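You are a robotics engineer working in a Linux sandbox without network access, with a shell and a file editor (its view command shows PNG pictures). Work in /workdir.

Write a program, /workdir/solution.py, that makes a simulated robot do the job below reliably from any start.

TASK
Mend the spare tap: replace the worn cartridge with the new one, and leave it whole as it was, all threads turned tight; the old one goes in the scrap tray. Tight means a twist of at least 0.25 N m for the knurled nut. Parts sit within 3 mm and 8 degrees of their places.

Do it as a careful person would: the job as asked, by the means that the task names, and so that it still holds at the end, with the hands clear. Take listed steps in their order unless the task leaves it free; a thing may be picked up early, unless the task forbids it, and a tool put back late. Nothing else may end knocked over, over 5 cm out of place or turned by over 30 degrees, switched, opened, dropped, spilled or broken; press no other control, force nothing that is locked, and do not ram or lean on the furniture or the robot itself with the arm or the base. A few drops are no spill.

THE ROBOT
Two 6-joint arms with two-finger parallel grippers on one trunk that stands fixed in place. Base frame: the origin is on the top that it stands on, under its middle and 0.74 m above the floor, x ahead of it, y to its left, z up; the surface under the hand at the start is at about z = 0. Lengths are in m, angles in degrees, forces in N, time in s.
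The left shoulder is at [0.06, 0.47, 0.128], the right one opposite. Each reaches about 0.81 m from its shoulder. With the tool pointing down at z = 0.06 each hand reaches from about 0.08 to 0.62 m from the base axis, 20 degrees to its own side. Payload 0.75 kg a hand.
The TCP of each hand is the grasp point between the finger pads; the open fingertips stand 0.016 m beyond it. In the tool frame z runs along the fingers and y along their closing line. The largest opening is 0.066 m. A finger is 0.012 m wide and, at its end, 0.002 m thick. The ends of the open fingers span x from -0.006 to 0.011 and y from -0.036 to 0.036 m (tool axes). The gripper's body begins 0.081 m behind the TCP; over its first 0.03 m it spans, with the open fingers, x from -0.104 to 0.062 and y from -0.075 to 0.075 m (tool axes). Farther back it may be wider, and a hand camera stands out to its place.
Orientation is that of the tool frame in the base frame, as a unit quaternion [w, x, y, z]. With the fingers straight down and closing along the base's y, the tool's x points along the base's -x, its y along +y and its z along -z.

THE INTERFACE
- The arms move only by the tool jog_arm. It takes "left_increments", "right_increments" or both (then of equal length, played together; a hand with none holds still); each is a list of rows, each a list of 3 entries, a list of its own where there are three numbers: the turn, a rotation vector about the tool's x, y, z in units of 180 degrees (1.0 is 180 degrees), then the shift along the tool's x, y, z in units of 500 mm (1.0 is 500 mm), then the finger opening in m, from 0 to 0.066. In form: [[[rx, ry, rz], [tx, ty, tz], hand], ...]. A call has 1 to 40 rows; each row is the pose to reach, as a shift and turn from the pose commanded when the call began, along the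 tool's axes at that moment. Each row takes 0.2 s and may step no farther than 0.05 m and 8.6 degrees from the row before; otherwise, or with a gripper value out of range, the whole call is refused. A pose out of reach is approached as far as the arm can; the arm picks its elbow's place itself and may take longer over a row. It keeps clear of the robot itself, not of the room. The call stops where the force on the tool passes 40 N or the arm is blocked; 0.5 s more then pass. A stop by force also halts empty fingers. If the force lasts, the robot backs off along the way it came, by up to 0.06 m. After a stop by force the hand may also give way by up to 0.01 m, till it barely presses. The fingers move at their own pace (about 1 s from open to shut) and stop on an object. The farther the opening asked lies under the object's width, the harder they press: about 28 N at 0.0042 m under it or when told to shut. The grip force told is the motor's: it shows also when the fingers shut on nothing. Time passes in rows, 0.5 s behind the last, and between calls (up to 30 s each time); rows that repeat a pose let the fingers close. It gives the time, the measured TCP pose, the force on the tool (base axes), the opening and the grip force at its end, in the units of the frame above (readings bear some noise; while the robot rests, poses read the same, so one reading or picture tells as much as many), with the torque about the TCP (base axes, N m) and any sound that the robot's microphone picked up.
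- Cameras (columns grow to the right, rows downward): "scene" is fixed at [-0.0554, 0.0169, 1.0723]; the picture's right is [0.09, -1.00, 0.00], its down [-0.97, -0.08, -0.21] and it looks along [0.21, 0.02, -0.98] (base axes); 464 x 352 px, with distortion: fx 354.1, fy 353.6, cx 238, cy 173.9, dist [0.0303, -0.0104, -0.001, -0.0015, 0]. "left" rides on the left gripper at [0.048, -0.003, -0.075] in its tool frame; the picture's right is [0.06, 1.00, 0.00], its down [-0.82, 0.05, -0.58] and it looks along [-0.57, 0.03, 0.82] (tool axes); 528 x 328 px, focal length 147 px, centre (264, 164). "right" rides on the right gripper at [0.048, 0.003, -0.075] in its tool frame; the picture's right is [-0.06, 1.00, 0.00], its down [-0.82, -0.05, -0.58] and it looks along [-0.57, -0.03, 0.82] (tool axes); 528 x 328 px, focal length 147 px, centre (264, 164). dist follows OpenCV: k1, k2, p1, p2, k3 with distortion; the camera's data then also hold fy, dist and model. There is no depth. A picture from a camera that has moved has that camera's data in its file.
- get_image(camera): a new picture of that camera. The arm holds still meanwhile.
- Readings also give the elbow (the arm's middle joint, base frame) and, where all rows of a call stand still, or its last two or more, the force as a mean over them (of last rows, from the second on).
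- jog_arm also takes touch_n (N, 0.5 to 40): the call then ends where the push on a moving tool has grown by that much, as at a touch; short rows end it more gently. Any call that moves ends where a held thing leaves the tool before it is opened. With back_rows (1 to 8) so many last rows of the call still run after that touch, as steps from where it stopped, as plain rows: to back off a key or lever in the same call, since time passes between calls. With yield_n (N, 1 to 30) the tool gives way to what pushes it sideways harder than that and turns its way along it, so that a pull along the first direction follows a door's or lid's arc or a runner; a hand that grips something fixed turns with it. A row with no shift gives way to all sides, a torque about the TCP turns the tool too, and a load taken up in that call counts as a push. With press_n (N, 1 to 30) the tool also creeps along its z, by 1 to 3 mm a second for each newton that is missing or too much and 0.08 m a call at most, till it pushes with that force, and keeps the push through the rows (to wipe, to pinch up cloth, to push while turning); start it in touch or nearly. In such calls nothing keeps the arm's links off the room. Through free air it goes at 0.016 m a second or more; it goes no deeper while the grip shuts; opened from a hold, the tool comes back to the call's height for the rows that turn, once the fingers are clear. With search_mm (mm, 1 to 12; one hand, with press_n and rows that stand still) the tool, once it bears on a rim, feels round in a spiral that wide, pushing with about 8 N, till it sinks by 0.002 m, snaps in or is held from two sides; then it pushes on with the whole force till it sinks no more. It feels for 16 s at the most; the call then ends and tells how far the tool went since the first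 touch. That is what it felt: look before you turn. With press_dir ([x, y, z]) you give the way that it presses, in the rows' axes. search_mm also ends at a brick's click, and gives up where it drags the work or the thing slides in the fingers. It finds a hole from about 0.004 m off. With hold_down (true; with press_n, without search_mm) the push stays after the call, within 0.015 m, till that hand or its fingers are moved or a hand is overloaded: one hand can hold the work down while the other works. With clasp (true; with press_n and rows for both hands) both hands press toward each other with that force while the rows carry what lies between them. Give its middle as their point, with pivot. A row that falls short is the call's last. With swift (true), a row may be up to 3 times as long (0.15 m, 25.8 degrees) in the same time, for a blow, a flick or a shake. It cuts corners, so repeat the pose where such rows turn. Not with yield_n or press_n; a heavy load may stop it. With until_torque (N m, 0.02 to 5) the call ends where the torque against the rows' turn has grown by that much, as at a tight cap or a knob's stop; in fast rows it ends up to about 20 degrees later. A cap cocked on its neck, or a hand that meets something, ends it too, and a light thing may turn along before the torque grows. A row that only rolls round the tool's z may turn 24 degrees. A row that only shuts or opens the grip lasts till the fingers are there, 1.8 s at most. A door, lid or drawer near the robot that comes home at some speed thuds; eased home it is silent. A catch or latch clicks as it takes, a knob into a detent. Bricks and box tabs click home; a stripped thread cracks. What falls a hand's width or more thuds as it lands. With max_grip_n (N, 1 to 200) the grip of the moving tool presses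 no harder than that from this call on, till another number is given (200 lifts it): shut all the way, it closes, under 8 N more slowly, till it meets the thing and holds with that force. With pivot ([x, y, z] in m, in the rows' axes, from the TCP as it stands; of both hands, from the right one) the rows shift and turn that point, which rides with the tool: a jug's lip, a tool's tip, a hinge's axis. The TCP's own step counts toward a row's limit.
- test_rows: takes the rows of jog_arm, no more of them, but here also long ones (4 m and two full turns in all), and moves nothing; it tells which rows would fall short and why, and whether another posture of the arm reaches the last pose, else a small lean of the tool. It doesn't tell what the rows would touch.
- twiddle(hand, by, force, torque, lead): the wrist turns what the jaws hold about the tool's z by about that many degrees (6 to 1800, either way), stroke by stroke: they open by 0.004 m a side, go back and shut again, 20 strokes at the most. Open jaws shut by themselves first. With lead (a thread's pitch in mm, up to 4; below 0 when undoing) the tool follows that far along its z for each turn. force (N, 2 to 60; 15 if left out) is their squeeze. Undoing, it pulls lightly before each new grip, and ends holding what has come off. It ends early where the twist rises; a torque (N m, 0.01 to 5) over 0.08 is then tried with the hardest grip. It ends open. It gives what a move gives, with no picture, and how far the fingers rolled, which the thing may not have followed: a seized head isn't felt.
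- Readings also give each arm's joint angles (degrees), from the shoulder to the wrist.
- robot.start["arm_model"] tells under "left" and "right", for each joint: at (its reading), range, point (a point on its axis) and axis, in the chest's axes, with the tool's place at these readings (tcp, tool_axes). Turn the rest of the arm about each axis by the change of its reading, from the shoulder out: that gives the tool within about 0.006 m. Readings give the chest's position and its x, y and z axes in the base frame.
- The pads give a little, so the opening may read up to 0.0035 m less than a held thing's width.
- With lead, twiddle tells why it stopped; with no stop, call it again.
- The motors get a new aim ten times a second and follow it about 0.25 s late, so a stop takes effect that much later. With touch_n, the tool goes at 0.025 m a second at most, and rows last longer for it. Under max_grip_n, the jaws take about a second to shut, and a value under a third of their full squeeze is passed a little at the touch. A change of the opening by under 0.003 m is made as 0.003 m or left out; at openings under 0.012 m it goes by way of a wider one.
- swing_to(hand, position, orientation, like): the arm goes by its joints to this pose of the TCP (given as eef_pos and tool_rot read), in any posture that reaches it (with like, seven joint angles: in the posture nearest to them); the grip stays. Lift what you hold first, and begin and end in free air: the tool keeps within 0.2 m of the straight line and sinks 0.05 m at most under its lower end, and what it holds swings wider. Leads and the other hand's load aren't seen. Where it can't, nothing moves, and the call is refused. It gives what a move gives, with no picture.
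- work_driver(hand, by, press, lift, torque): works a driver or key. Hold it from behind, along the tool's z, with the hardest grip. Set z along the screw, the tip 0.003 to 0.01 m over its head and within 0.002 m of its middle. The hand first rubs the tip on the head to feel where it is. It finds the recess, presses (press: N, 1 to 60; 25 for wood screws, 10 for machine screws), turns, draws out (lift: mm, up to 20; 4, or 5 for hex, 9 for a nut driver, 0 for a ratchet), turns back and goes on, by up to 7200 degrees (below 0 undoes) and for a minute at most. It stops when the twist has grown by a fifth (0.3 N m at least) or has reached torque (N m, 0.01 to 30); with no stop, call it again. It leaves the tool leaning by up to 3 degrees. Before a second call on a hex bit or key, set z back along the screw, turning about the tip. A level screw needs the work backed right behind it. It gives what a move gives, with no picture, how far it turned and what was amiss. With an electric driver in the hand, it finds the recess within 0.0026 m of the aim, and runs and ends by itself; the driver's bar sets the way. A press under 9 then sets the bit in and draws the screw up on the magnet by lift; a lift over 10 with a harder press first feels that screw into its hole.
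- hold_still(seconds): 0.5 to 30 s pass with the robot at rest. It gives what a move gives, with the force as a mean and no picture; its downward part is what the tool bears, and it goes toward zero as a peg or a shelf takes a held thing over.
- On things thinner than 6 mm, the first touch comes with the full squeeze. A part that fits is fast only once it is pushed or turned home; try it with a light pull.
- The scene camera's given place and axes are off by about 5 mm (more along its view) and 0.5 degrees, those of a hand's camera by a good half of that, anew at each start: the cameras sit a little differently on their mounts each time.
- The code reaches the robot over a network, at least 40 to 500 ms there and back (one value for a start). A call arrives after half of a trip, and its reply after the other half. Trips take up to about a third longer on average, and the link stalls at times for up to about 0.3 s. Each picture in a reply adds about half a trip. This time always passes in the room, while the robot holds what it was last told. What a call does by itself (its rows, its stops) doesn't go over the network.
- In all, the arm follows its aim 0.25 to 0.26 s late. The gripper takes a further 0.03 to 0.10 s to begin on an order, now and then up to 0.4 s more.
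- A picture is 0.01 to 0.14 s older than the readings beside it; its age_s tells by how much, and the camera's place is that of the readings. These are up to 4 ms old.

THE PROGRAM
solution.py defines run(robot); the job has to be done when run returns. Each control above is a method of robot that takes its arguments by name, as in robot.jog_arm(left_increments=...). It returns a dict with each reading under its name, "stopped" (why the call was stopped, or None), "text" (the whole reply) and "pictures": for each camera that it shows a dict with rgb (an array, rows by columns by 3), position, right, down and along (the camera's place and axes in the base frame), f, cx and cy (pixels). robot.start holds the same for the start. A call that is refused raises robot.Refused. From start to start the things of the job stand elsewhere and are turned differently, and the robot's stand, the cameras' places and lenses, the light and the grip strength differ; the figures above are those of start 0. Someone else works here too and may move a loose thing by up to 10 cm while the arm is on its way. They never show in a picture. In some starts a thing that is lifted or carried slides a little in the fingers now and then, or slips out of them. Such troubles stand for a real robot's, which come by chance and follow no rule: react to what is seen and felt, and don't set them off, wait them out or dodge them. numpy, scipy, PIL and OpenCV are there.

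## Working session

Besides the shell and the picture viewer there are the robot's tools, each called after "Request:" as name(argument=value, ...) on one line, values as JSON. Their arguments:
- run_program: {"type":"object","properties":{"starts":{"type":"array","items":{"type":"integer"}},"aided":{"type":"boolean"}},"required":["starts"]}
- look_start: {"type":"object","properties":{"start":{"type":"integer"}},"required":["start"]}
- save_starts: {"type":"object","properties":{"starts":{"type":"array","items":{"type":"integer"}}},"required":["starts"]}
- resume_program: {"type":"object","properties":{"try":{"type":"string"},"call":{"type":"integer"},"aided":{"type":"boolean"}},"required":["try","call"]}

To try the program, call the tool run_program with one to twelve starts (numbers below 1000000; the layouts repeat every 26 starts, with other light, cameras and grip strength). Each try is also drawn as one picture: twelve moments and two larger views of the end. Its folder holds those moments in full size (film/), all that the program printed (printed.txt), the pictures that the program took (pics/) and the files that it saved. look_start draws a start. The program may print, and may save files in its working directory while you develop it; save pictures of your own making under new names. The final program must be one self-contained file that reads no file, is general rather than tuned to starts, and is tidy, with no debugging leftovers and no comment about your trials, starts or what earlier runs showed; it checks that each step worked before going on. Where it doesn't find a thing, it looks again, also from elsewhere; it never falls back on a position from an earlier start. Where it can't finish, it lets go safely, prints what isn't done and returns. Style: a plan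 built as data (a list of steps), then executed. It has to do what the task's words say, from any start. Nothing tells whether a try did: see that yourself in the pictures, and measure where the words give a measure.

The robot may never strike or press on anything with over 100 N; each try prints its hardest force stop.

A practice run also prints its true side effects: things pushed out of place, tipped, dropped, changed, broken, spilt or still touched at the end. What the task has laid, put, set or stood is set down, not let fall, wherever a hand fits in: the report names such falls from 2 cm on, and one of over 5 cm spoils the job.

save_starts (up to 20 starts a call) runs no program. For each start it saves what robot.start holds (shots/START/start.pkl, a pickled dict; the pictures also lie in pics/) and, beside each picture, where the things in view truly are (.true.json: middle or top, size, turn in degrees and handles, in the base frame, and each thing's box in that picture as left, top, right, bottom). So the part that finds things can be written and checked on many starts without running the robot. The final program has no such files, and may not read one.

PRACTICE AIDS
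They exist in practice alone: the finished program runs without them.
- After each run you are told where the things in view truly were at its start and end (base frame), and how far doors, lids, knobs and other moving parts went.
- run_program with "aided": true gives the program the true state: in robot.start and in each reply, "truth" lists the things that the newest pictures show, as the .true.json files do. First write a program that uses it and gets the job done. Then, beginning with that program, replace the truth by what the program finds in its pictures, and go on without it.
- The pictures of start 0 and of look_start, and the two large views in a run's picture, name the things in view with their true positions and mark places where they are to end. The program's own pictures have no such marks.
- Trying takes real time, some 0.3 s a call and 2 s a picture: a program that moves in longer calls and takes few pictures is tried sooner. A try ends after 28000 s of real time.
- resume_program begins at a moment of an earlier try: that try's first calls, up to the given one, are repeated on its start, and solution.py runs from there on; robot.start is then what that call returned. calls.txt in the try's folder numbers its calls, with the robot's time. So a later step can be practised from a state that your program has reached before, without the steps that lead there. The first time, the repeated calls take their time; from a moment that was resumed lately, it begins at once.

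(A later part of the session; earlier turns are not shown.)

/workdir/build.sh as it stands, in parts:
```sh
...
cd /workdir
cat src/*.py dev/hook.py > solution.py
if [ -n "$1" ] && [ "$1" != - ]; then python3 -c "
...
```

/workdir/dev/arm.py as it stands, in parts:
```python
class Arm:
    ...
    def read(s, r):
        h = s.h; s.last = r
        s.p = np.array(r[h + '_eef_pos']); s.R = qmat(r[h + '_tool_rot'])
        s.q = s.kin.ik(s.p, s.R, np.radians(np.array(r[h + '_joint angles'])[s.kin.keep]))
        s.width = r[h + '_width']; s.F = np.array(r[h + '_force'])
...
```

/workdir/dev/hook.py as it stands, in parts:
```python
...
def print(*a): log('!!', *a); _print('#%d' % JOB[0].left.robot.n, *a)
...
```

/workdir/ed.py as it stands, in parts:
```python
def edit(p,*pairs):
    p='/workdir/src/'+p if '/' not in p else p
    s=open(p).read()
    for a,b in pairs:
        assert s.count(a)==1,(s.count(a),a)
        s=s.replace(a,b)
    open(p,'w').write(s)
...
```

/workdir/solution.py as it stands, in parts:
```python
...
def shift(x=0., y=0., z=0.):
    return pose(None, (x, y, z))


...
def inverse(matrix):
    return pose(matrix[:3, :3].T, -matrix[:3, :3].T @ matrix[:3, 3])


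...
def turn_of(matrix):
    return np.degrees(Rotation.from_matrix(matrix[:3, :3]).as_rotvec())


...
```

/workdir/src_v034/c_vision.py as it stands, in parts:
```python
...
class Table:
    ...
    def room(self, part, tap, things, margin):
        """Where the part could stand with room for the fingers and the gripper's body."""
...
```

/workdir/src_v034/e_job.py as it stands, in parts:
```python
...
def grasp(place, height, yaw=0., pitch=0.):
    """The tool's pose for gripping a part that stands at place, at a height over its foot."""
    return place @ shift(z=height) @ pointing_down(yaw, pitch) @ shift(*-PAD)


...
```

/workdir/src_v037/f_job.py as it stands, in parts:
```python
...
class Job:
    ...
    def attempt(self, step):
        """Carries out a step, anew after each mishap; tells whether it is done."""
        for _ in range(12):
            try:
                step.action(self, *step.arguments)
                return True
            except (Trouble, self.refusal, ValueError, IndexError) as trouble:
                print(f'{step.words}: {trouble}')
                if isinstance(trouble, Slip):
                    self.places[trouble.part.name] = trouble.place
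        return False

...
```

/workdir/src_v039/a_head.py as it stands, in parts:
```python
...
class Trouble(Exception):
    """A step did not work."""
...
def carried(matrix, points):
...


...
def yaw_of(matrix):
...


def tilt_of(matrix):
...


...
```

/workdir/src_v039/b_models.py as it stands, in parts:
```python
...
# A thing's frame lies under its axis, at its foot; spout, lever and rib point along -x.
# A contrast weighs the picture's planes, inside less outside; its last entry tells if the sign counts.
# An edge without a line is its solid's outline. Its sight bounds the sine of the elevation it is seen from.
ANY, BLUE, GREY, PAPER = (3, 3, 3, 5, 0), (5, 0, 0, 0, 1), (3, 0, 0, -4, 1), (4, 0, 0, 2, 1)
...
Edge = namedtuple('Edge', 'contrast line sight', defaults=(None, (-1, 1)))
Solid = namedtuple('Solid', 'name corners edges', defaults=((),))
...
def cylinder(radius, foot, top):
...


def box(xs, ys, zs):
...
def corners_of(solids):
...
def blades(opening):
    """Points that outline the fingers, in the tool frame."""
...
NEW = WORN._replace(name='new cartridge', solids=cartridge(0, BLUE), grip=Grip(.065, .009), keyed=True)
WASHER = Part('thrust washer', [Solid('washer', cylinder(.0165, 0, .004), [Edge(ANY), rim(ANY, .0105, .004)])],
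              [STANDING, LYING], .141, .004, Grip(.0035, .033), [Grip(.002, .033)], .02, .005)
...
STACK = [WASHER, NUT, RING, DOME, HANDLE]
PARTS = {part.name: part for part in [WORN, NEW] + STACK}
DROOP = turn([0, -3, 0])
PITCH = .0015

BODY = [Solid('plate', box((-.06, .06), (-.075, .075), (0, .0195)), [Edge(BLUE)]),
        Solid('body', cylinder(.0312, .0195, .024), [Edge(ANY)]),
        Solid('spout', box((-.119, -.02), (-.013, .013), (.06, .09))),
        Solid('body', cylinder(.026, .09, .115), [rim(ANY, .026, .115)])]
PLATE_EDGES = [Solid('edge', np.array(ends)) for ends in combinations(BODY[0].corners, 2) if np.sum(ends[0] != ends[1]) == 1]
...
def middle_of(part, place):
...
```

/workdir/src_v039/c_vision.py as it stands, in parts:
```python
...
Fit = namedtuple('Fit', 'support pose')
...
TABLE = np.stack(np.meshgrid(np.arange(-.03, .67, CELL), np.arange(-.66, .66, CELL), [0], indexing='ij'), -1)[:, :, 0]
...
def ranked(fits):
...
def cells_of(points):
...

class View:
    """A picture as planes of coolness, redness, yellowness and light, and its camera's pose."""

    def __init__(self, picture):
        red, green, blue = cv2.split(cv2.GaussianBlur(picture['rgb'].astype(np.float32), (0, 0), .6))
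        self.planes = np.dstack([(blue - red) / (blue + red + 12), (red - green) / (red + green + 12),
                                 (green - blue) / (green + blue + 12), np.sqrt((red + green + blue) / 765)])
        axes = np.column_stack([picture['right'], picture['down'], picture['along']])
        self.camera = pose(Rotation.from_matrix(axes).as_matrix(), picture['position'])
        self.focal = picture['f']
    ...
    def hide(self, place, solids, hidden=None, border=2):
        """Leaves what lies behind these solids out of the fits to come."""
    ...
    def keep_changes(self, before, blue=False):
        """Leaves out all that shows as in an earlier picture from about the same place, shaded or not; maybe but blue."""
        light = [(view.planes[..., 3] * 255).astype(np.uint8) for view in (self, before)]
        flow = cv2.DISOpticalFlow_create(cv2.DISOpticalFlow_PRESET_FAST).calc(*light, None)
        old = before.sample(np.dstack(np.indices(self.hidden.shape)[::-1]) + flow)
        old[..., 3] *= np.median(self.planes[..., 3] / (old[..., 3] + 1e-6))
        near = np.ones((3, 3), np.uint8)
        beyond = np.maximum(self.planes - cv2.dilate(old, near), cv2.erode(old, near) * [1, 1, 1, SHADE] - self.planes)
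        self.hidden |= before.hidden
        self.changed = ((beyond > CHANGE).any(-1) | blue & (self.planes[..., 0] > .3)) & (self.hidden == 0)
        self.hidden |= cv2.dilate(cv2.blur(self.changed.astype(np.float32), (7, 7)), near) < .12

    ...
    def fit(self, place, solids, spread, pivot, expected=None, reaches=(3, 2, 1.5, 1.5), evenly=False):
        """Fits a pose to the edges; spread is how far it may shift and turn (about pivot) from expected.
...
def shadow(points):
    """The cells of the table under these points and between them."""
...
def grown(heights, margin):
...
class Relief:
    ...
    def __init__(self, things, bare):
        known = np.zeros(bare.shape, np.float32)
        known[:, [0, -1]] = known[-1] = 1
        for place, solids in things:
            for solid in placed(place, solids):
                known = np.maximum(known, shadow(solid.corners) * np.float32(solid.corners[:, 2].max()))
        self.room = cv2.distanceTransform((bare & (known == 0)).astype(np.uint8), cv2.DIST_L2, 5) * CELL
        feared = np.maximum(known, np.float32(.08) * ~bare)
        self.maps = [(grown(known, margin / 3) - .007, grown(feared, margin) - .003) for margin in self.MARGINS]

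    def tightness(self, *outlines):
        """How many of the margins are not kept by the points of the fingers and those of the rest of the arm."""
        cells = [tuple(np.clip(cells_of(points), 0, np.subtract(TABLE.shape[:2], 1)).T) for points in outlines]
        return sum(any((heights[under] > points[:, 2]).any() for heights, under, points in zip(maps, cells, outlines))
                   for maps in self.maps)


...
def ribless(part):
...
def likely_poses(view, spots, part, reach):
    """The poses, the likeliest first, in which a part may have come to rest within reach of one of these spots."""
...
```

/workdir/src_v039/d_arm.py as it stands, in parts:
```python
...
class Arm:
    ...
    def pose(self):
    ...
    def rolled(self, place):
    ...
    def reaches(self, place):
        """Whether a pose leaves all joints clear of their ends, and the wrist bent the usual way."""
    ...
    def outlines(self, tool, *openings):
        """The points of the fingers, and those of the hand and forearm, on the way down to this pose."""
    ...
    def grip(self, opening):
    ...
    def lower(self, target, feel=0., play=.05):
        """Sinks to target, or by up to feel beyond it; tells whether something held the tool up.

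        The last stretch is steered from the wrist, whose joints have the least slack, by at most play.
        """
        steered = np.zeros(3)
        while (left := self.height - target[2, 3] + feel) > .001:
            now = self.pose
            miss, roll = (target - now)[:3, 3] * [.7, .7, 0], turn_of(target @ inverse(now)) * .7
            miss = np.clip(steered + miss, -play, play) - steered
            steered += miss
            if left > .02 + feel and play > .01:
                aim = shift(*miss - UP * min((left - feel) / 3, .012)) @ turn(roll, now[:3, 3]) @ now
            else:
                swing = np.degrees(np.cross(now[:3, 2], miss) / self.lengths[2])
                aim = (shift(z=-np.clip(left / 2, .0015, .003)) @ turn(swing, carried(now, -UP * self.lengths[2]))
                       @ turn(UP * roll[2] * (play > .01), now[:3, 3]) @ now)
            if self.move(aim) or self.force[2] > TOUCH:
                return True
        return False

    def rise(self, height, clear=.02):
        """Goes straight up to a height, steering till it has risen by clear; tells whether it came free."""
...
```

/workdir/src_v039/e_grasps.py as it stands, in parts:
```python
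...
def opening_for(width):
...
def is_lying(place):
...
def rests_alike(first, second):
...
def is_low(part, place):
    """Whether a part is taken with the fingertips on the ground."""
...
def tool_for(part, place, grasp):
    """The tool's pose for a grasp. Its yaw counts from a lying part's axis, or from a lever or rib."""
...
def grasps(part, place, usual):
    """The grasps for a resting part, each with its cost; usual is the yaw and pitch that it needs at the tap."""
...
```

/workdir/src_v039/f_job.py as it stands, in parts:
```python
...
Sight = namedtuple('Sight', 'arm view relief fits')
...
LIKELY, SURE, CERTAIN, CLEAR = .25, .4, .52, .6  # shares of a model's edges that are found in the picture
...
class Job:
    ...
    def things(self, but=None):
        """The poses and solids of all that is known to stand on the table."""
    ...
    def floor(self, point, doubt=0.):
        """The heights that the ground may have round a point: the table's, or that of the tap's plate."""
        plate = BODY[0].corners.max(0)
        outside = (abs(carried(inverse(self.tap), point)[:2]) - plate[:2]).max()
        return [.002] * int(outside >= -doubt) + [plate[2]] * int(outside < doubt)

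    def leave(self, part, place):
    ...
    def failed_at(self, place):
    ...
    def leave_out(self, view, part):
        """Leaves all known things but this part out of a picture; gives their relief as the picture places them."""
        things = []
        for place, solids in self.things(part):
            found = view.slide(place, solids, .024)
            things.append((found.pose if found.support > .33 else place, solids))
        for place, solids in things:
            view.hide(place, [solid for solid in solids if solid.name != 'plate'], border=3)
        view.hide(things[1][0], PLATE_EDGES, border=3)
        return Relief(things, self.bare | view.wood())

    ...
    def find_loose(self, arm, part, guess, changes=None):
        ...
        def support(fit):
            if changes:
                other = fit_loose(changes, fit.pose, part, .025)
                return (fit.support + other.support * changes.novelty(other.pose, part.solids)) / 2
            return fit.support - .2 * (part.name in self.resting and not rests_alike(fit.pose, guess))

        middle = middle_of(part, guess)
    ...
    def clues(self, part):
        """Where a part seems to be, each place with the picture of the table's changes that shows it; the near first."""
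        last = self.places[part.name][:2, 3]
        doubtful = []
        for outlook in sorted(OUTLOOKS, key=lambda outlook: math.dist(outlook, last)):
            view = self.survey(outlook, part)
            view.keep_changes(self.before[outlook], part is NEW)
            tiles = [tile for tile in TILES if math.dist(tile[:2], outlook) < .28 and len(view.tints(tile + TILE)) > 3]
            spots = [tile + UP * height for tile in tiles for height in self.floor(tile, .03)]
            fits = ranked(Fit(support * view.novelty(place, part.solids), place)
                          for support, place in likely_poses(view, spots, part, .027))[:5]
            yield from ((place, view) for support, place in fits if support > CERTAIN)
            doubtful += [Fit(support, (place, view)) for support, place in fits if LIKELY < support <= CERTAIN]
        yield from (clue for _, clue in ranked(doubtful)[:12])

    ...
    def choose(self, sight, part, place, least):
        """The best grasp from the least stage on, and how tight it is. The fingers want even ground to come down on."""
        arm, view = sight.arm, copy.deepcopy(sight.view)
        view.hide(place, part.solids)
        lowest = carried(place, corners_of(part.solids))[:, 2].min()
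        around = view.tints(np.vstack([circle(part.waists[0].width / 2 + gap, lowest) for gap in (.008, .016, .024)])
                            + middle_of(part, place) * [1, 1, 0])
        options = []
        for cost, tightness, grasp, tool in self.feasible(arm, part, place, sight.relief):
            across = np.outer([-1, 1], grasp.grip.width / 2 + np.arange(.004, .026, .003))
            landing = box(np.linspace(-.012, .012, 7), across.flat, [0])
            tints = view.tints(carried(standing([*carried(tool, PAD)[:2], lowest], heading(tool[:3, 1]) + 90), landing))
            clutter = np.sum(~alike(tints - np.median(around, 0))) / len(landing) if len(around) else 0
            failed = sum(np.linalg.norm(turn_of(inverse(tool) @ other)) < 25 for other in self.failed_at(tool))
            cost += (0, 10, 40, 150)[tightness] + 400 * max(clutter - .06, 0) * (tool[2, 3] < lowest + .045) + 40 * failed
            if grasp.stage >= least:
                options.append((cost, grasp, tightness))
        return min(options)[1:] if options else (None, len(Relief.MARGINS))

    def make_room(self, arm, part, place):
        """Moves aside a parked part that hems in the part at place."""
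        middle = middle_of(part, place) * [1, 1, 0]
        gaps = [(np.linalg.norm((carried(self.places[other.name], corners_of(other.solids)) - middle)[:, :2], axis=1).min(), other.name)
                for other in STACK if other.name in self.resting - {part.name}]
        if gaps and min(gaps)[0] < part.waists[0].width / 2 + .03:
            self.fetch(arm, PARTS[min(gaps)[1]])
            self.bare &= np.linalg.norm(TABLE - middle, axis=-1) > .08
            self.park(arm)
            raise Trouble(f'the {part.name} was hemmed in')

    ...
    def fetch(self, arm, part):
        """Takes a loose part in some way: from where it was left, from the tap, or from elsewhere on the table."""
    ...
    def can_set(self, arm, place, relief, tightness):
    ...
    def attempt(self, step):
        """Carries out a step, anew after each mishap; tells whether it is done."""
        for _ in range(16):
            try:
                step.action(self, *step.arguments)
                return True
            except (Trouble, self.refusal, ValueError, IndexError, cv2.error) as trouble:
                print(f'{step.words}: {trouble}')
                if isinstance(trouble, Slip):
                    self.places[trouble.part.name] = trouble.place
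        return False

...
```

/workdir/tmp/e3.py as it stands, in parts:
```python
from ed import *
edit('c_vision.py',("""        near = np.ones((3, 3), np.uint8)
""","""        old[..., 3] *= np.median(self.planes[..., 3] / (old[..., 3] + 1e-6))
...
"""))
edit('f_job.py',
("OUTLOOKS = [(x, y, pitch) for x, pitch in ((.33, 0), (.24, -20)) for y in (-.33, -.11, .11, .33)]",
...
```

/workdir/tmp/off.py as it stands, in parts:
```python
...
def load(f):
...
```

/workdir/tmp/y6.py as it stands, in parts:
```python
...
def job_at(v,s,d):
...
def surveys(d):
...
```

```bash
cd /workdir; cat > tmp/e1.py <<'E'
from ed import *
edit('d_arm.py',("""        while (left := self.height - target[2, 3] + feel) > .001:
            now = self.pose
""","""        for _ in range(70):
            now, left = self.pose, self.height - target[2, 3] + feel
            if left <= .001:
                return False
"""),("""                return True
        return False

    def rise(""","""                return True
        raise Trouble(f'the {self.side} arm does not get down')

    def rise("""))
edit('c_vision.py',("""        feared = np.maximum(known, np.float32(.08) * ~bare)
""","""        self.near, feared = grown(known, .009), np.maximum(known, np.float32(.08) * ~bare)
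"""),("""        cells = [tuple(np.clip(cells_of(points), 0, np.subtract(TABLE.shape[:2], 1)).T) for points in outlines]
        return sum(any((heights[under] > points[:, 2]).any() for heights, under, points in zip(maps, cells, outlines))
                   for maps in self.maps)
""","""        cells = [cells_under(points) for points in outlines]
        return sum(any((heights[under] > points[:, 2]).any() for heights, under, points in zip(maps, cells, outlines))
                   for maps in self.maps)

    def crowding(self, points, ground):
        \"\"\"The share of these points that have a known thing close beside them which stands above the ground.\"\"\"
        return np.mean(self.near[cells_under(points)] > np.maximum(points[:, 2] - .003, ground + .008))
"""),("""class View:
""","""def cells_under(points):
    return tuple(np.clip(cells_of(points), 0, np.subtract(TABLE.shape[:2], 1)).T)


class View:
"""),("""        \"\"\"Leaves out all that shows as in an earlier picture from about the same place, shaded or not; maybe but blue.\"\"\"
""","""        \"\"\"Leaves out all that shows as in an earlier picture from about the same place, shaded or not.

        With blue, all that is blue is kept as well.
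        \"\"\"
"""))
edit('f_job.py',("""        view.hide(things[1][0], PLATE_EDGES, border=3)
""","""        if part and part is not WASHER:
            view.hide(things[1][0], PLATE_EDGES, border=3)
"""),("""            return fit.support - .2 * (part.name in self.resting and not rests_alike(fit.pose, guess))
""","""            return fit.support - .2 * (not rests_alike(fit.pose, guess))
"""),("""            view.keep_changes(self.before[outlook], part is NEW)
""","""            if part is WASHER:  # it is too like the tap's plate to show there as a change
                spots = carried(self.tap, box((-.05, 0, .05), (-.05, 0, .05), [BODY[0].corners.max(0)[2]]))
                yield from ((place, None) for support, place in likely_poses(view, spots, part, .027)
                            if support > CLEAR and not is_lying(place))
            view.keep_changes(self.before[outlook], part is NEW)
"""),("""            if grasp.stage >= least:
""","""            tips = carried(tool, blades(opening_for(grasp.grip.width)))
            cost += 150 * sight.relief.crowding(tips, lowest)
            cost += 60 * (is_low(part, place) and max(self.floor(tip)[0] for tip in tips[:12]) < lowest - .012)
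            if grasp.stage >= least:
"""),("for _ in range(16):","for _ in range(12):"))
E
python3 -c "exec(open('tmp/e1.py').read())"; export OMP_NUM_THREADS=1 OPENBLAS_NUM_THREADS=1; cat > tmp/k7.py <<'E'
__name__='lib'; exec(open('/workdir/tmp/y6.py').read())
def unhide(job,d,o):
    pass
for d,ns in ('039_start119',(318,321,324,358,417)),('039_start120',(593,596,622)),('039_start118',(508,511,537)),('039_start127',None),('039_start128',None),('039_start121',None):
    d='/workdir/runs/%s/'%d; S=surveys(d)
    for n in ns or [n for n in S if S[n][1] is WASHER][:3]:
        v=load(d+'v%03d.pkl'%n); t=next((t for t in v.d['truth'] if 'washer' in t['name']),None)
        job=job_at(v,int(d.split('start')[1][:-1]),d); relief=job.leave_out(v,WASHER); t0=time.time()
        if n in S: spots=carried(job.tap, box((-.05, 0, .05), (-.05, 0, .05), [.0195]))
        else: spots=[np.array([*t['centre'][:2],h]) for h in job.floor(np.array(t['centre']),.02)]
        fits=likely_poses(v,spots,WASHER,.027); fits=ranked(Fit(s-.2*is_lying(P),P) for s,P in fits)
        print(d[-4:-1],n,t and np.array(t['centre'])*1000,'%.1fs'%(time.time()-t0),'; '.join('%.2f %s t%.0f'%(s,np.round(middle_of(WASHER,P)*1000),tilt_of(P)) for s,P in fits[:3]))
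        if n not in S: print('   ',job.choose(Sight(getattr(job,v.d['side']),v,relief,fits),WASHER,fits[0].pose,0), yaw_of(job.tap))
E
python3 tmp/k7.py
```

```text
119 318 [ 240.00 -150.00   22.00] 0.3s 0.76 [ 236.00 -155.00   18.00] t0; 0.52 [ 257.00 -125.00   42.00] t90; 0.33 [ 251.00 -148.00   32.00] t90
119 321 [ 240.00 -150.00   22.00] 0.3s 0.68 [ 245.00 -146.00   17.00] t0; 0.39 [ 239.00 -156.00   37.00] t90; 0.31 [ 161.00 -113.00   27.00] t0
119 324 [ 240.00 -150.00   22.00] 0.1s 0.61 [ 259.00 -117.00   32.00] t84; 0.28 [ 237.00 -145.00   27.00] t0; 0.23 [ 242.00 -118.00   27.00] t0
119 358 [ 240.00 -150.00   22.00] 0.3s 0.63 [ 241.00 -152.00   26.00] t1; 0.45 [ 239.00 -149.00   10.00] t0; 0.29 [ 260.00 -124.00   19.00] t92
    (Grasp(stage=1, yaw=-90, pitch=-20, grip=Grip(height=0.002, width=0.033)), 0) -25.408976734633825
119 417 [ 240.00 -150.00   22.00] 0.3s 0.56 [ 241.00 -152.00   26.00] t0; 0.43 [ 239.00 -150.00   10.00] t0; 0.30 [ 254.00 -153.00   23.00] t90
    (Grasp(stage=1, yaw=-90, pitch=-20, grip=Grip(height=0.002, width=0.033)), 0) -25.408976734633825
120 593 [ 257.00   82.00   22.00] 0.3s 0.85 [ 258.00   85.00   17.00] t0; 0.41 [ 203.00   85.00   32.00] t89; 0.35 [ 241.00  104.00   37.00] t91
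120 596 [ 257.00   82.00   22.00] 0.2s 0.63 [ 257.00   92.00   17.00] t0; 0.33 [ 265.00  104.00   32.00] t90; 0.23 [254.00 -39.00  17.00] t0
120 622 [ 257.00   82.00   22.00] 0.3s 0.85 [ 244.00   86.00   22.00] t0; 0.49 [ 244.00   89.00   32.00] t90; 0.41 [ 246.00   96.00   42.00] t89
118 508 [ 228.00 -142.00    2.00] 0.3s 0.94 [ 227.00 -136.00   15.00] t0; 0.60 [299.00 -31.00  30.00] t93; 0.55 [ 263.00 -116.00   30.00] t91
118 511 [ 228.00 -142.00    2.00] 0.1s 0.90 [ 227.00 -136.00    3.00] t0; 0.35 [ 232.00 -128.00   23.00] t91; 0.27 [ 232.00 -125.00   13.00] t89
    (Grasp(stage=0, yaw=-90, pitch=0, grip=Grip(height=0.0035, width=0.033)), 1) -22.313439135555594
118 537 [ 228.00 -142.00    2.00] 0.1s 0.97 [ 227.00 -136.00    3.00] t0; 0.38 [ 232.00 -128.00   23.00] t91; 0.28 [ 239.00 -137.00   13.00] t89
    (Grasp(stage=0, yaw=-135, pitch=0, grip=Grip(height=0.0035, width=0.033)), 2) -22.313439135555594
127 548 [ 378.00  373.00    2.00] 0.3s 0.48 [ 327.00    9.00   36.00] t91; 0.40 [ 316.00  102.00   36.00] t88; 0.39 [ 305.00  106.00   22.00] t0
128 315 [ 331.00 -180.00    2.00] 0.2s 0.25 [ 300.00   24.00   30.00] t91; 0.24 [329.00 -83.00  16.00] t0; 0.23 [ 317.00   45.00   15.00] t0
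121 418 [ 392.00 -261.00    2.00] 0.2s 0.26 [228.00 -71.00  29.00] t0; 0.25 [239.00 -13.00  28.00] t0; 0.24 [270.00 -29.00  33.00] t89
121 445 [ 399.00 -313.00    2.00] 0.2s 0.23 [239.00  -4.00  18.00] t0; 0.22 [269.00 -18.00  19.00] t1; 0.20 [271.00 -34.00  38.00] t90
```

```bash
cd /workdir; export OMP_NUM_THREADS=1 OPENBLAS_NUM_THREADS=1; cat > tmp/k8.py <<'E'
__name__='lib'; exec(open('/workdir/tmp/y6.py').read())
d='/workdir/runs/039_start118/'; v=load(d+'v511.pkl'); job=job_at(v,118,d); relief=job.leave_out(v,WASHER)
P=likely_poses(v,[np.array([.227,-.137,.002])],WASHER,.02)[0].pose; arm=job.right
for cost,g in grasps(WASHER,P,(0,0)):
    if not (-135<=g.yaw<=-90 or 45<=g.yaw<=90) or abs(g.pitch)>20: continue
    tool=tool_for(WASHER,P,g); f,h=arm.outlines(tool,.033,.053)
    print(g.yaw,g.pitch,'%.0f'%cost,arm.reaches(tool),'roll %.0f'%arm.rolled(tool),'fingers',relief.tightness(f),'all',relief.tightness(f,h),'crowd %.2f'%relief.crowding(carried(tool,blades(.053)),.001))
E
python3 tmp/k8.py
```

```text
45 0 3 True roll 18 fingers 3 all 3 crowd 0.25
60 0 4 True roll 3 fingers 1 all 4 crowd 0.25
75 0 5 True roll -11 fingers 0 all 4 crowd 0.25
-90 0 6 True roll 153 fingers 0 all 1 crowd 0.12
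90 0 6 True roll -26 fingers 3 all 4 crowd 0.25
-105 0 7 False roll 168 fingers 0 all 1 crowd 0.00
-120 0 8 False roll -176 fingers 0 all 2 crowd 0.00
-135 0 9 True roll -161 fingers 0 all 2 crowd 0.06
45 -20 80 True roll 13 fingers 2 all 4 crowd 0.31
45 20 80 True roll 37 fingers 3 all 4 crowd 0.25
60 -20 81 True roll 3 fingers 0 all 4 crowd 0.19
60 20 81 True roll 7 fingers 1 all 4 crowd 0.25
75 -20 82 True roll -8 fingers 0 all 4 crowd 0.19
75 20 82 True roll -24 fingers 1 all 4 crowd 0.19
-90 -20 83 True roll 129 fingers 0 all 4 crowd 0.12
-90 20 83 True roll 161 fingers 0 all 4 crowd 0.00
90 -20 83 True roll -19 fingers 2 all 4 crowd 0.25
90 20 83 True roll -50 fingers 3 all 4 crowd 0.25
-105 -20 84 True roll 156 fingers 0 all 4 crowd 0.00
-105 20 84 False roll 172 fingers 0 all 4 crowd 0.00
-120 -20 85 False roll -172 fingers 0 all 4 crowd 0.00
-120 20 85 False roll -177 fingers 0 all 4 crowd 0.00
-135 -20 86 True roll -142 fingers 1 all 4 crowd 0.12
-135 20 86 False roll -167 fingers 0 all 4 crowd 0.06
```

```bash
cd /workdir; awk 'length>120{print FILENAME":"FNR": "$0}' src/*.py; python3 -m pyflakes --version 2>/dev/null; cat src/*.py > /tmp/s.py; python3 - <<'E'
import ast,re
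s=open('/tmp/s.py').read(); t=ast.parse(s)
names=set()
for n in ast.walk(t):
    if isinstance(n,(ast.FunctionDef,ast.ClassDef)): names.add(n.name)
for n in t.body:
    if isinstance(n,ast.Assign):
        for x in ast.walk(n.targets[0]):
            if isinstance(x,ast.Name): names.add(x.id)
print([n for n in names if len(re.findall(r'\b%s\b'%n,s))<2])
E
```

```text
src/b_models.py:64:     return np.vstack([box(np.linspace(-half, half, 3) + .002, np.outer([-1, 1], np.add(opening / 2, [0, flare])).flat, [z])
src/b_models.py:122: PLATE_EDGES = [Solid('edge', np.array(ends)) for ends in combinations(BODY[0].corners, 2) if np.sum(ends[0] != ends[1]) == 1]
src/b_models.py:126: LEAFLET = [Solid('leaflet', carried(turn((0, -55, 0)), box((x, x + .018), (-.21, .21), [0]))) for x in np.arange(0, .32, .018)]
src/c_vision.py:97:         """Points on the edges that the model turns to the camera: position, pixel, outward normal, contrast and share."""
src/c_vision.py:235:     return (cv2.dilate if margin > 0 else cv2.erode)(heights, cv2.getStructuringElement(cv2.MORPH_ELLIPSE, (size, size)))
src/c_vision.py:305:     support, place = view.fit(place, ribless(part), [.003, .003, .002, tilt, tilt, 5], middle_of(part, place), evenly=True)
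src/c_vision.py:325:     tilts = [np.eye(4)] + [turn(carried(turn(UP * yaw), (angle, 0, 0))) for yaw in range(0, 360, 45) for angle in angles]
src/d_arm.py:63:         return {f'{self.side}_increments': [[(turn_of(change) / 180).tolist(), (change[:3, 3] * 2).tolist(), self.opening]
src/e_grasps.py:81:         options.append((70 * grasp.stage + abs(lacking) + abs(pitch) / 3 + abs(yaw) / 15 + 20 * part.waists.index(waist), grasp))
src/f_job.py:254:         """Where a part seems to be, each place with the picture of the table's changes that shows it; the near first."""
src/f_job.py:367:             cost += (0, 10, 40, 150)[tightness] + 400 * max(clutter - .06, 0) * (tool[2, 3] < lowest + .045) + 40 * failed
src/f_job.py:378:         gaps = [(np.linalg.norm((carried(self.places[other.name], corners_of(other.solids)) - middle)[:, :2], axis=1).min(), other.name)
src/f_job.py:397:             if part.name not in self.resting and (tightness > 1 or sight.fits[0].support < CLEAR or self.failed_at(place)):
src/f_job.py:408:             fits = [Fit((looks * old.support + new.support) / (looks + 1), new.pose) for old, new in zip(sight.fits, again)]
src/f_job.py:422:         """The pose of a standing part. The ground tells its height better than a picture; a tall one may be in a tray."""
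src/f_job.py:505:             free = (shift(*spot) for spot in spots if relief.room[shadow(outline + spot) > 0].min() > .008 - .004 * tightness)
src/f_job.py:506:             ways = ((there @ place, there @ rest) for there in free if self.can_set(arm, there @ place, relief, tightness))
[]
```

```bash
cd /workdir; cat > tmp/e1.py <<'E'
from ed import *
edit('b_models.py',("""    return np.vstack([box(np.linspace(-half, half, 3) + .002, np.outer([-1, 1], np.add(opening / 2, [0, flare])).flat, [z])
                      for z, half, flare in levels])
""","""    return np.vstack([box(np.linspace(-half, half, 3) + .002, np.outer([-1, 1], np.add(opening / 2, [0, flare])).flat,
                          [z]) for z, half, flare in levels])
"""),("""combinations(BODY[0].corners, 2) if np.sum(ends[0] != ends[1]) == 1]""","""combinations(BODY[0].corners, 2)
               if np.sum(ends[0] != ends[1]) == 1]"""),
("""(-.21, .21), [0]))) for x in np.arange(0, .32, .018)]""","""(-.21, .21), [0])))
           for x in np.arange(0, .32, .018)]"""),
("""BODY = [Solid('plate', box((-.06, .06), (-.075, .075), (0, .0195)), [Edge(BLUE)]),
        Solid('body', cylinder(.0312, .0195, .024), [Edge(ANY)]),""","""PLATE_TOP = .0195

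BODY = [Solid('plate', box((-.06, .06), (-.075, .075), (0, PLATE_TOP)), [Edge(BLUE)]),
        Solid('body', cylinder(.0312, PLATE_TOP, .024), [Edge(ANY)]),"""),("PITCH = .0015\n\n","PITCH = .0015  # of the nut's thread\n"),
("""# A contrast weighs the picture's planes, inside less outside; its last entry tells if the sign counts.""","""# A contrast weighs the picture's planes, inside less outside; its last entry tells whether the sign counts."""))
edit('c_vision.py',("Points on the edges that the model turns to the camera: position, pixel, outward normal, contrast and share.","Points on the edges that face the camera: position, pixel, outward normal, contrast and share."),
("""    return (cv2.dilate if margin > 0 else cv2.erode)(heights, cv2.getStructuringElement(cv2.MORPH_ELLIPSE, (size, size)))
""","""    disc = cv2.getStructuringElement(cv2.MORPH_ELLIPSE, (size, size))
    return (cv2.dilate if margin > 0 else cv2.erode)(heights, disc)
"""),("""    support, place = view.fit(place, ribless(part), [.003, .003, .002, tilt, tilt, 5], middle_of(part, place), evenly=True)
""","""    spread = .003, .003, .002, tilt, tilt, 5
    support, place = view.fit(place, ribless(part), spread, middle_of(part, place), evenly=True)
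"""),("""(angle, 0, 0))) for yaw in range(0, 360, 45) for angle in angles]""","""(angle, 0, 0)))
                           for yaw in range(0, 360, 45) for angle in angles]"""))
edit('d_arm.py',("""        return {f'{self.side}_increments': [[(turn_of(change) / 180).tolist(), (change[:3, 3] * 2).tolist(), self.opening]
                                            for change in changes]}
""","""        rows = [[(turn_of(change) / 180).tolist(), (change[:3, 3] * 2).tolist(), self.opening] for change in changes]
        return {f'{self.side}_increments': rows}
"""))
edit('e_grasps.py',("""        options.append((70 * grasp.stage + abs(lacking) + abs(pitch) / 3 + abs(yaw) / 15 + 20 * part.waists.index(waist), grasp))
""","""        cost = 70 * grasp.stage + abs(lacking) + abs(pitch) / 3 + abs(yaw) / 15 + 20 * part.waists.index(waist)
        options.append((cost, grasp))
"""))
edit('f_job.py',("Where a part seems to be, each place with the picture of the table's changes that shows it; the near first.","Where a part seems to be, the near places first; each with the picture of changes that shows it."),
("[BODY[0].corners.max(0)[2]]","[PLATE_TOP]"),
("""        plate = BODY[0].corners.max(0)
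        outside = (abs(carried(inverse(self.tap), point)[:2]) - plate[:2]).max()
        return [.002] * int(outside >= -doubt) + [plate[2]] * int(outside < doubt)
""","""        outside = (abs(carried(inverse(self.tap), point)) - BODY[0].corners.max(0))[:2].max()
        return [.002] * int(outside >= -doubt) + [PLATE_TOP] * int(outside < doubt)
"""),
("""            cost += (0, 10, 40, 150)[tightness] + 400 * max(clutter - .06, 0) * (tool[2, 3] < lowest + .045) + 40 * failed
            tips = carried(tool, blades(opening_for(grasp.grip.width)))
            cost += 150 * sight.relief.crowding(tips, lowest)
            cost += 60 * (is_low(part, place) and max(self.floor(tip)[0] for tip in tips[:12]) < lowest - .012)
""","""            tips = carried(tool, blades(opening_for(grasp.grip.width)))
            off_plate = is_low(part, place) and max(self.floor(tip)[0] for tip in tips[:12]) < lowest - .012
            cost += (0, 10, 40, 150)[tightness] + 150 * sight.relief.crowding(tips, lowest) + 60 * off_plate
            cost += 400 * max(clutter - .06, 0) * (tool[2, 3] < lowest + .045) + 40 * failed
"""),
("""        middle = middle_of(part, place) * [1, 1, 0]
        gaps = [(np.linalg.norm((carried(self.places[other.name], corners_of(other.solids)) - middle)[:, :2], axis=1).min(), other.name)
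                for other in STACK if other.name in self.resting - {part.name}]
        if gaps and min(gaps)[0] < part.waists[0].width / 2 + .03:
            self.fetch(arm, PARTS[min(gaps)[1]])
""","""        def gap(other):
            outline = carried(self.places[other.name], corners_of(other.solids))
            return np.linalg.norm((outline - middle)[:, :2], axis=1).min()

        middle = middle_of(part, place) * [1, 1, 0]
        nearest = min((other for other in STACK if other.name in self.resting - {part.name}), key=gap, default=None)
        if nearest and gap(nearest) < part.waists[0].width / 2 + .03:
            self.fetch(arm, nearest)
"""),
("""            if part.name not in self.resting and (tightness > 1 or sight.fits[0].support < CLEAR or self.failed_at(place)):
""","""            hard = tightness > 1 or sight.fits[0].support < CLEAR or self.failed_at(place)
            if hard and part.name not in self.resting:
"""),
("""(looks + 1), new.pose) for old, new in zip(sight.fits, again)]""","""(looks + 1), new.pose)
                    for old, new in zip(sight.fits, again)]"""),
("The pose of a standing part. The ground tells its height better than a picture; a tall one may be in a tray.","A standing part's pose. The ground tells its height better than a picture; a tall one may be in a tray."),
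("""            free = (shift(*spot) for spot in spots if relief.room[shadow(outline + spot) > 0].min() > .008 - .004 * tightness)
            ways = ((there @ place, there @ rest) for there in free if self.can_set(arm, there @ place, relief, tightness))
""","""            free = (shift(*spot) for spot in spots
                    if relief.room[shadow(outline + spot) > 0].min() > .008 - .004 * tightness)
            ways = ((there @ place, there @ rest) for there in free
                    if self.can_set(arm, there @ place, relief, tightness))
"""))
E
python3 -c "exec(open('tmp/e1.py').read())"; export OMP_NUM_THREADS=1 OPENBLAS_NUM_THREADS=1; awk 'length>120{print FILENAME":"FNR": "$0}' src/*.py; python3 tmp/k7.py | head -8; timeout 200 python3 tmp/z7.py 2>&1 | tail -15; cat > final.sh <<'E'
#!/bin/bash
cd /workdir; cat src/*.py | python3 -c "
import sys,re
s=sys.stdin.read()
s=re.sub(r'\n+(# -{64} )',r'\n\n\n\1',s)
open('solution.py','w').write(s.rstrip()+'\n')"; python3 -m py_compile solution.py; wc -l solution.py
E
chmod +x final.sh; ./final.sh; cp -r src src_v040
```

```text
119 318 [ 240.00 -150.00   22.00] 0.3s 0.76 [ 236.00 -155.00   18.00] t0; 0.52 [ 257.00 -125.00   42.00] t90; 0.33 [ 251.00 -148.00   32.00] t90
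119 321 [ 240.00 -150.00   22.00] 0.3s 0.68 [ 245.00 -146.00   17.00] t0; 0.39 [ 239.00 -156.00   37.00] t90; 0.31 [ 161.00 -113.00   27.00] t0
119 324 [ 240.00 -150.00   22.00] 0.2s 0.61 [ 259.00 -117.00   32.00] t84; 0.28 [ 237.00 -145.00   27.00] t0; 0.23 [ 242.00 -118.00   27.00] t0
119 358 [ 240.00 -150.00   22.00] 0.3s 0.63 [ 241.00 -152.00   26.00] t1; 0.45 [ 239.00 -149.00   10.00] t0; 0.29 [ 260.00 -124.00   19.00] t92
    (Grasp(stage=1, yaw=-90, pitch=-20, grip=Grip(height=0.002, width=0.033)), 0) -25.408976734633825
119 417 [ 240.00 -150.00   22.00] 0.3s 0.56 [ 241.00 -152.00   26.00] t0; 0.43 [ 239.00 -150.00   10.00] t0; 0.30 [ 254.00 -153.00   23.00] t90
    (Grasp(stage=1, yaw=-90, pitch=-20, grip=Grip(height=0.002, width=0.033)), 0) -25.408976734633825
120 593 [ 257.00   82.00   22.00] 0.2s 0.85 [ 258.00   85.00   17.00] t0; 0.41 [ 203.00   85.00   32.00] t89; 0.35 [ 241.00  104.00   37.00] t91
0.87 [ 234.82    9.66  161.08] 29.635005181834007 -142.53653829840542 [243.84  16.97  -1.14] 0.690704345703125
0.85 [ 235.01    9.64  161.27] 29.99363595791326 -143.20524757659467 [243.84  16.97  -1.14] 0.5751185417175293
0.3 0.3 0.4 0.3 0.2 0.2 0.4 0.5 0.4 0.4 0.6 0.4 [ 315.00 -157.00  122.00] pitch 9.923125453217428e-15 yaw 0.0
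[ 346.00 -204.00  122.00] pitch 9.923125453217428e-15 yaw 0.0
[ 347.96 -190.00  114.76] pitch 20.00000000000001 yaw 0.0
[  57.56 -136.13   93.93] pitch 40.00000000000001 yaw -269.5819934607881
1768 solution.py
```

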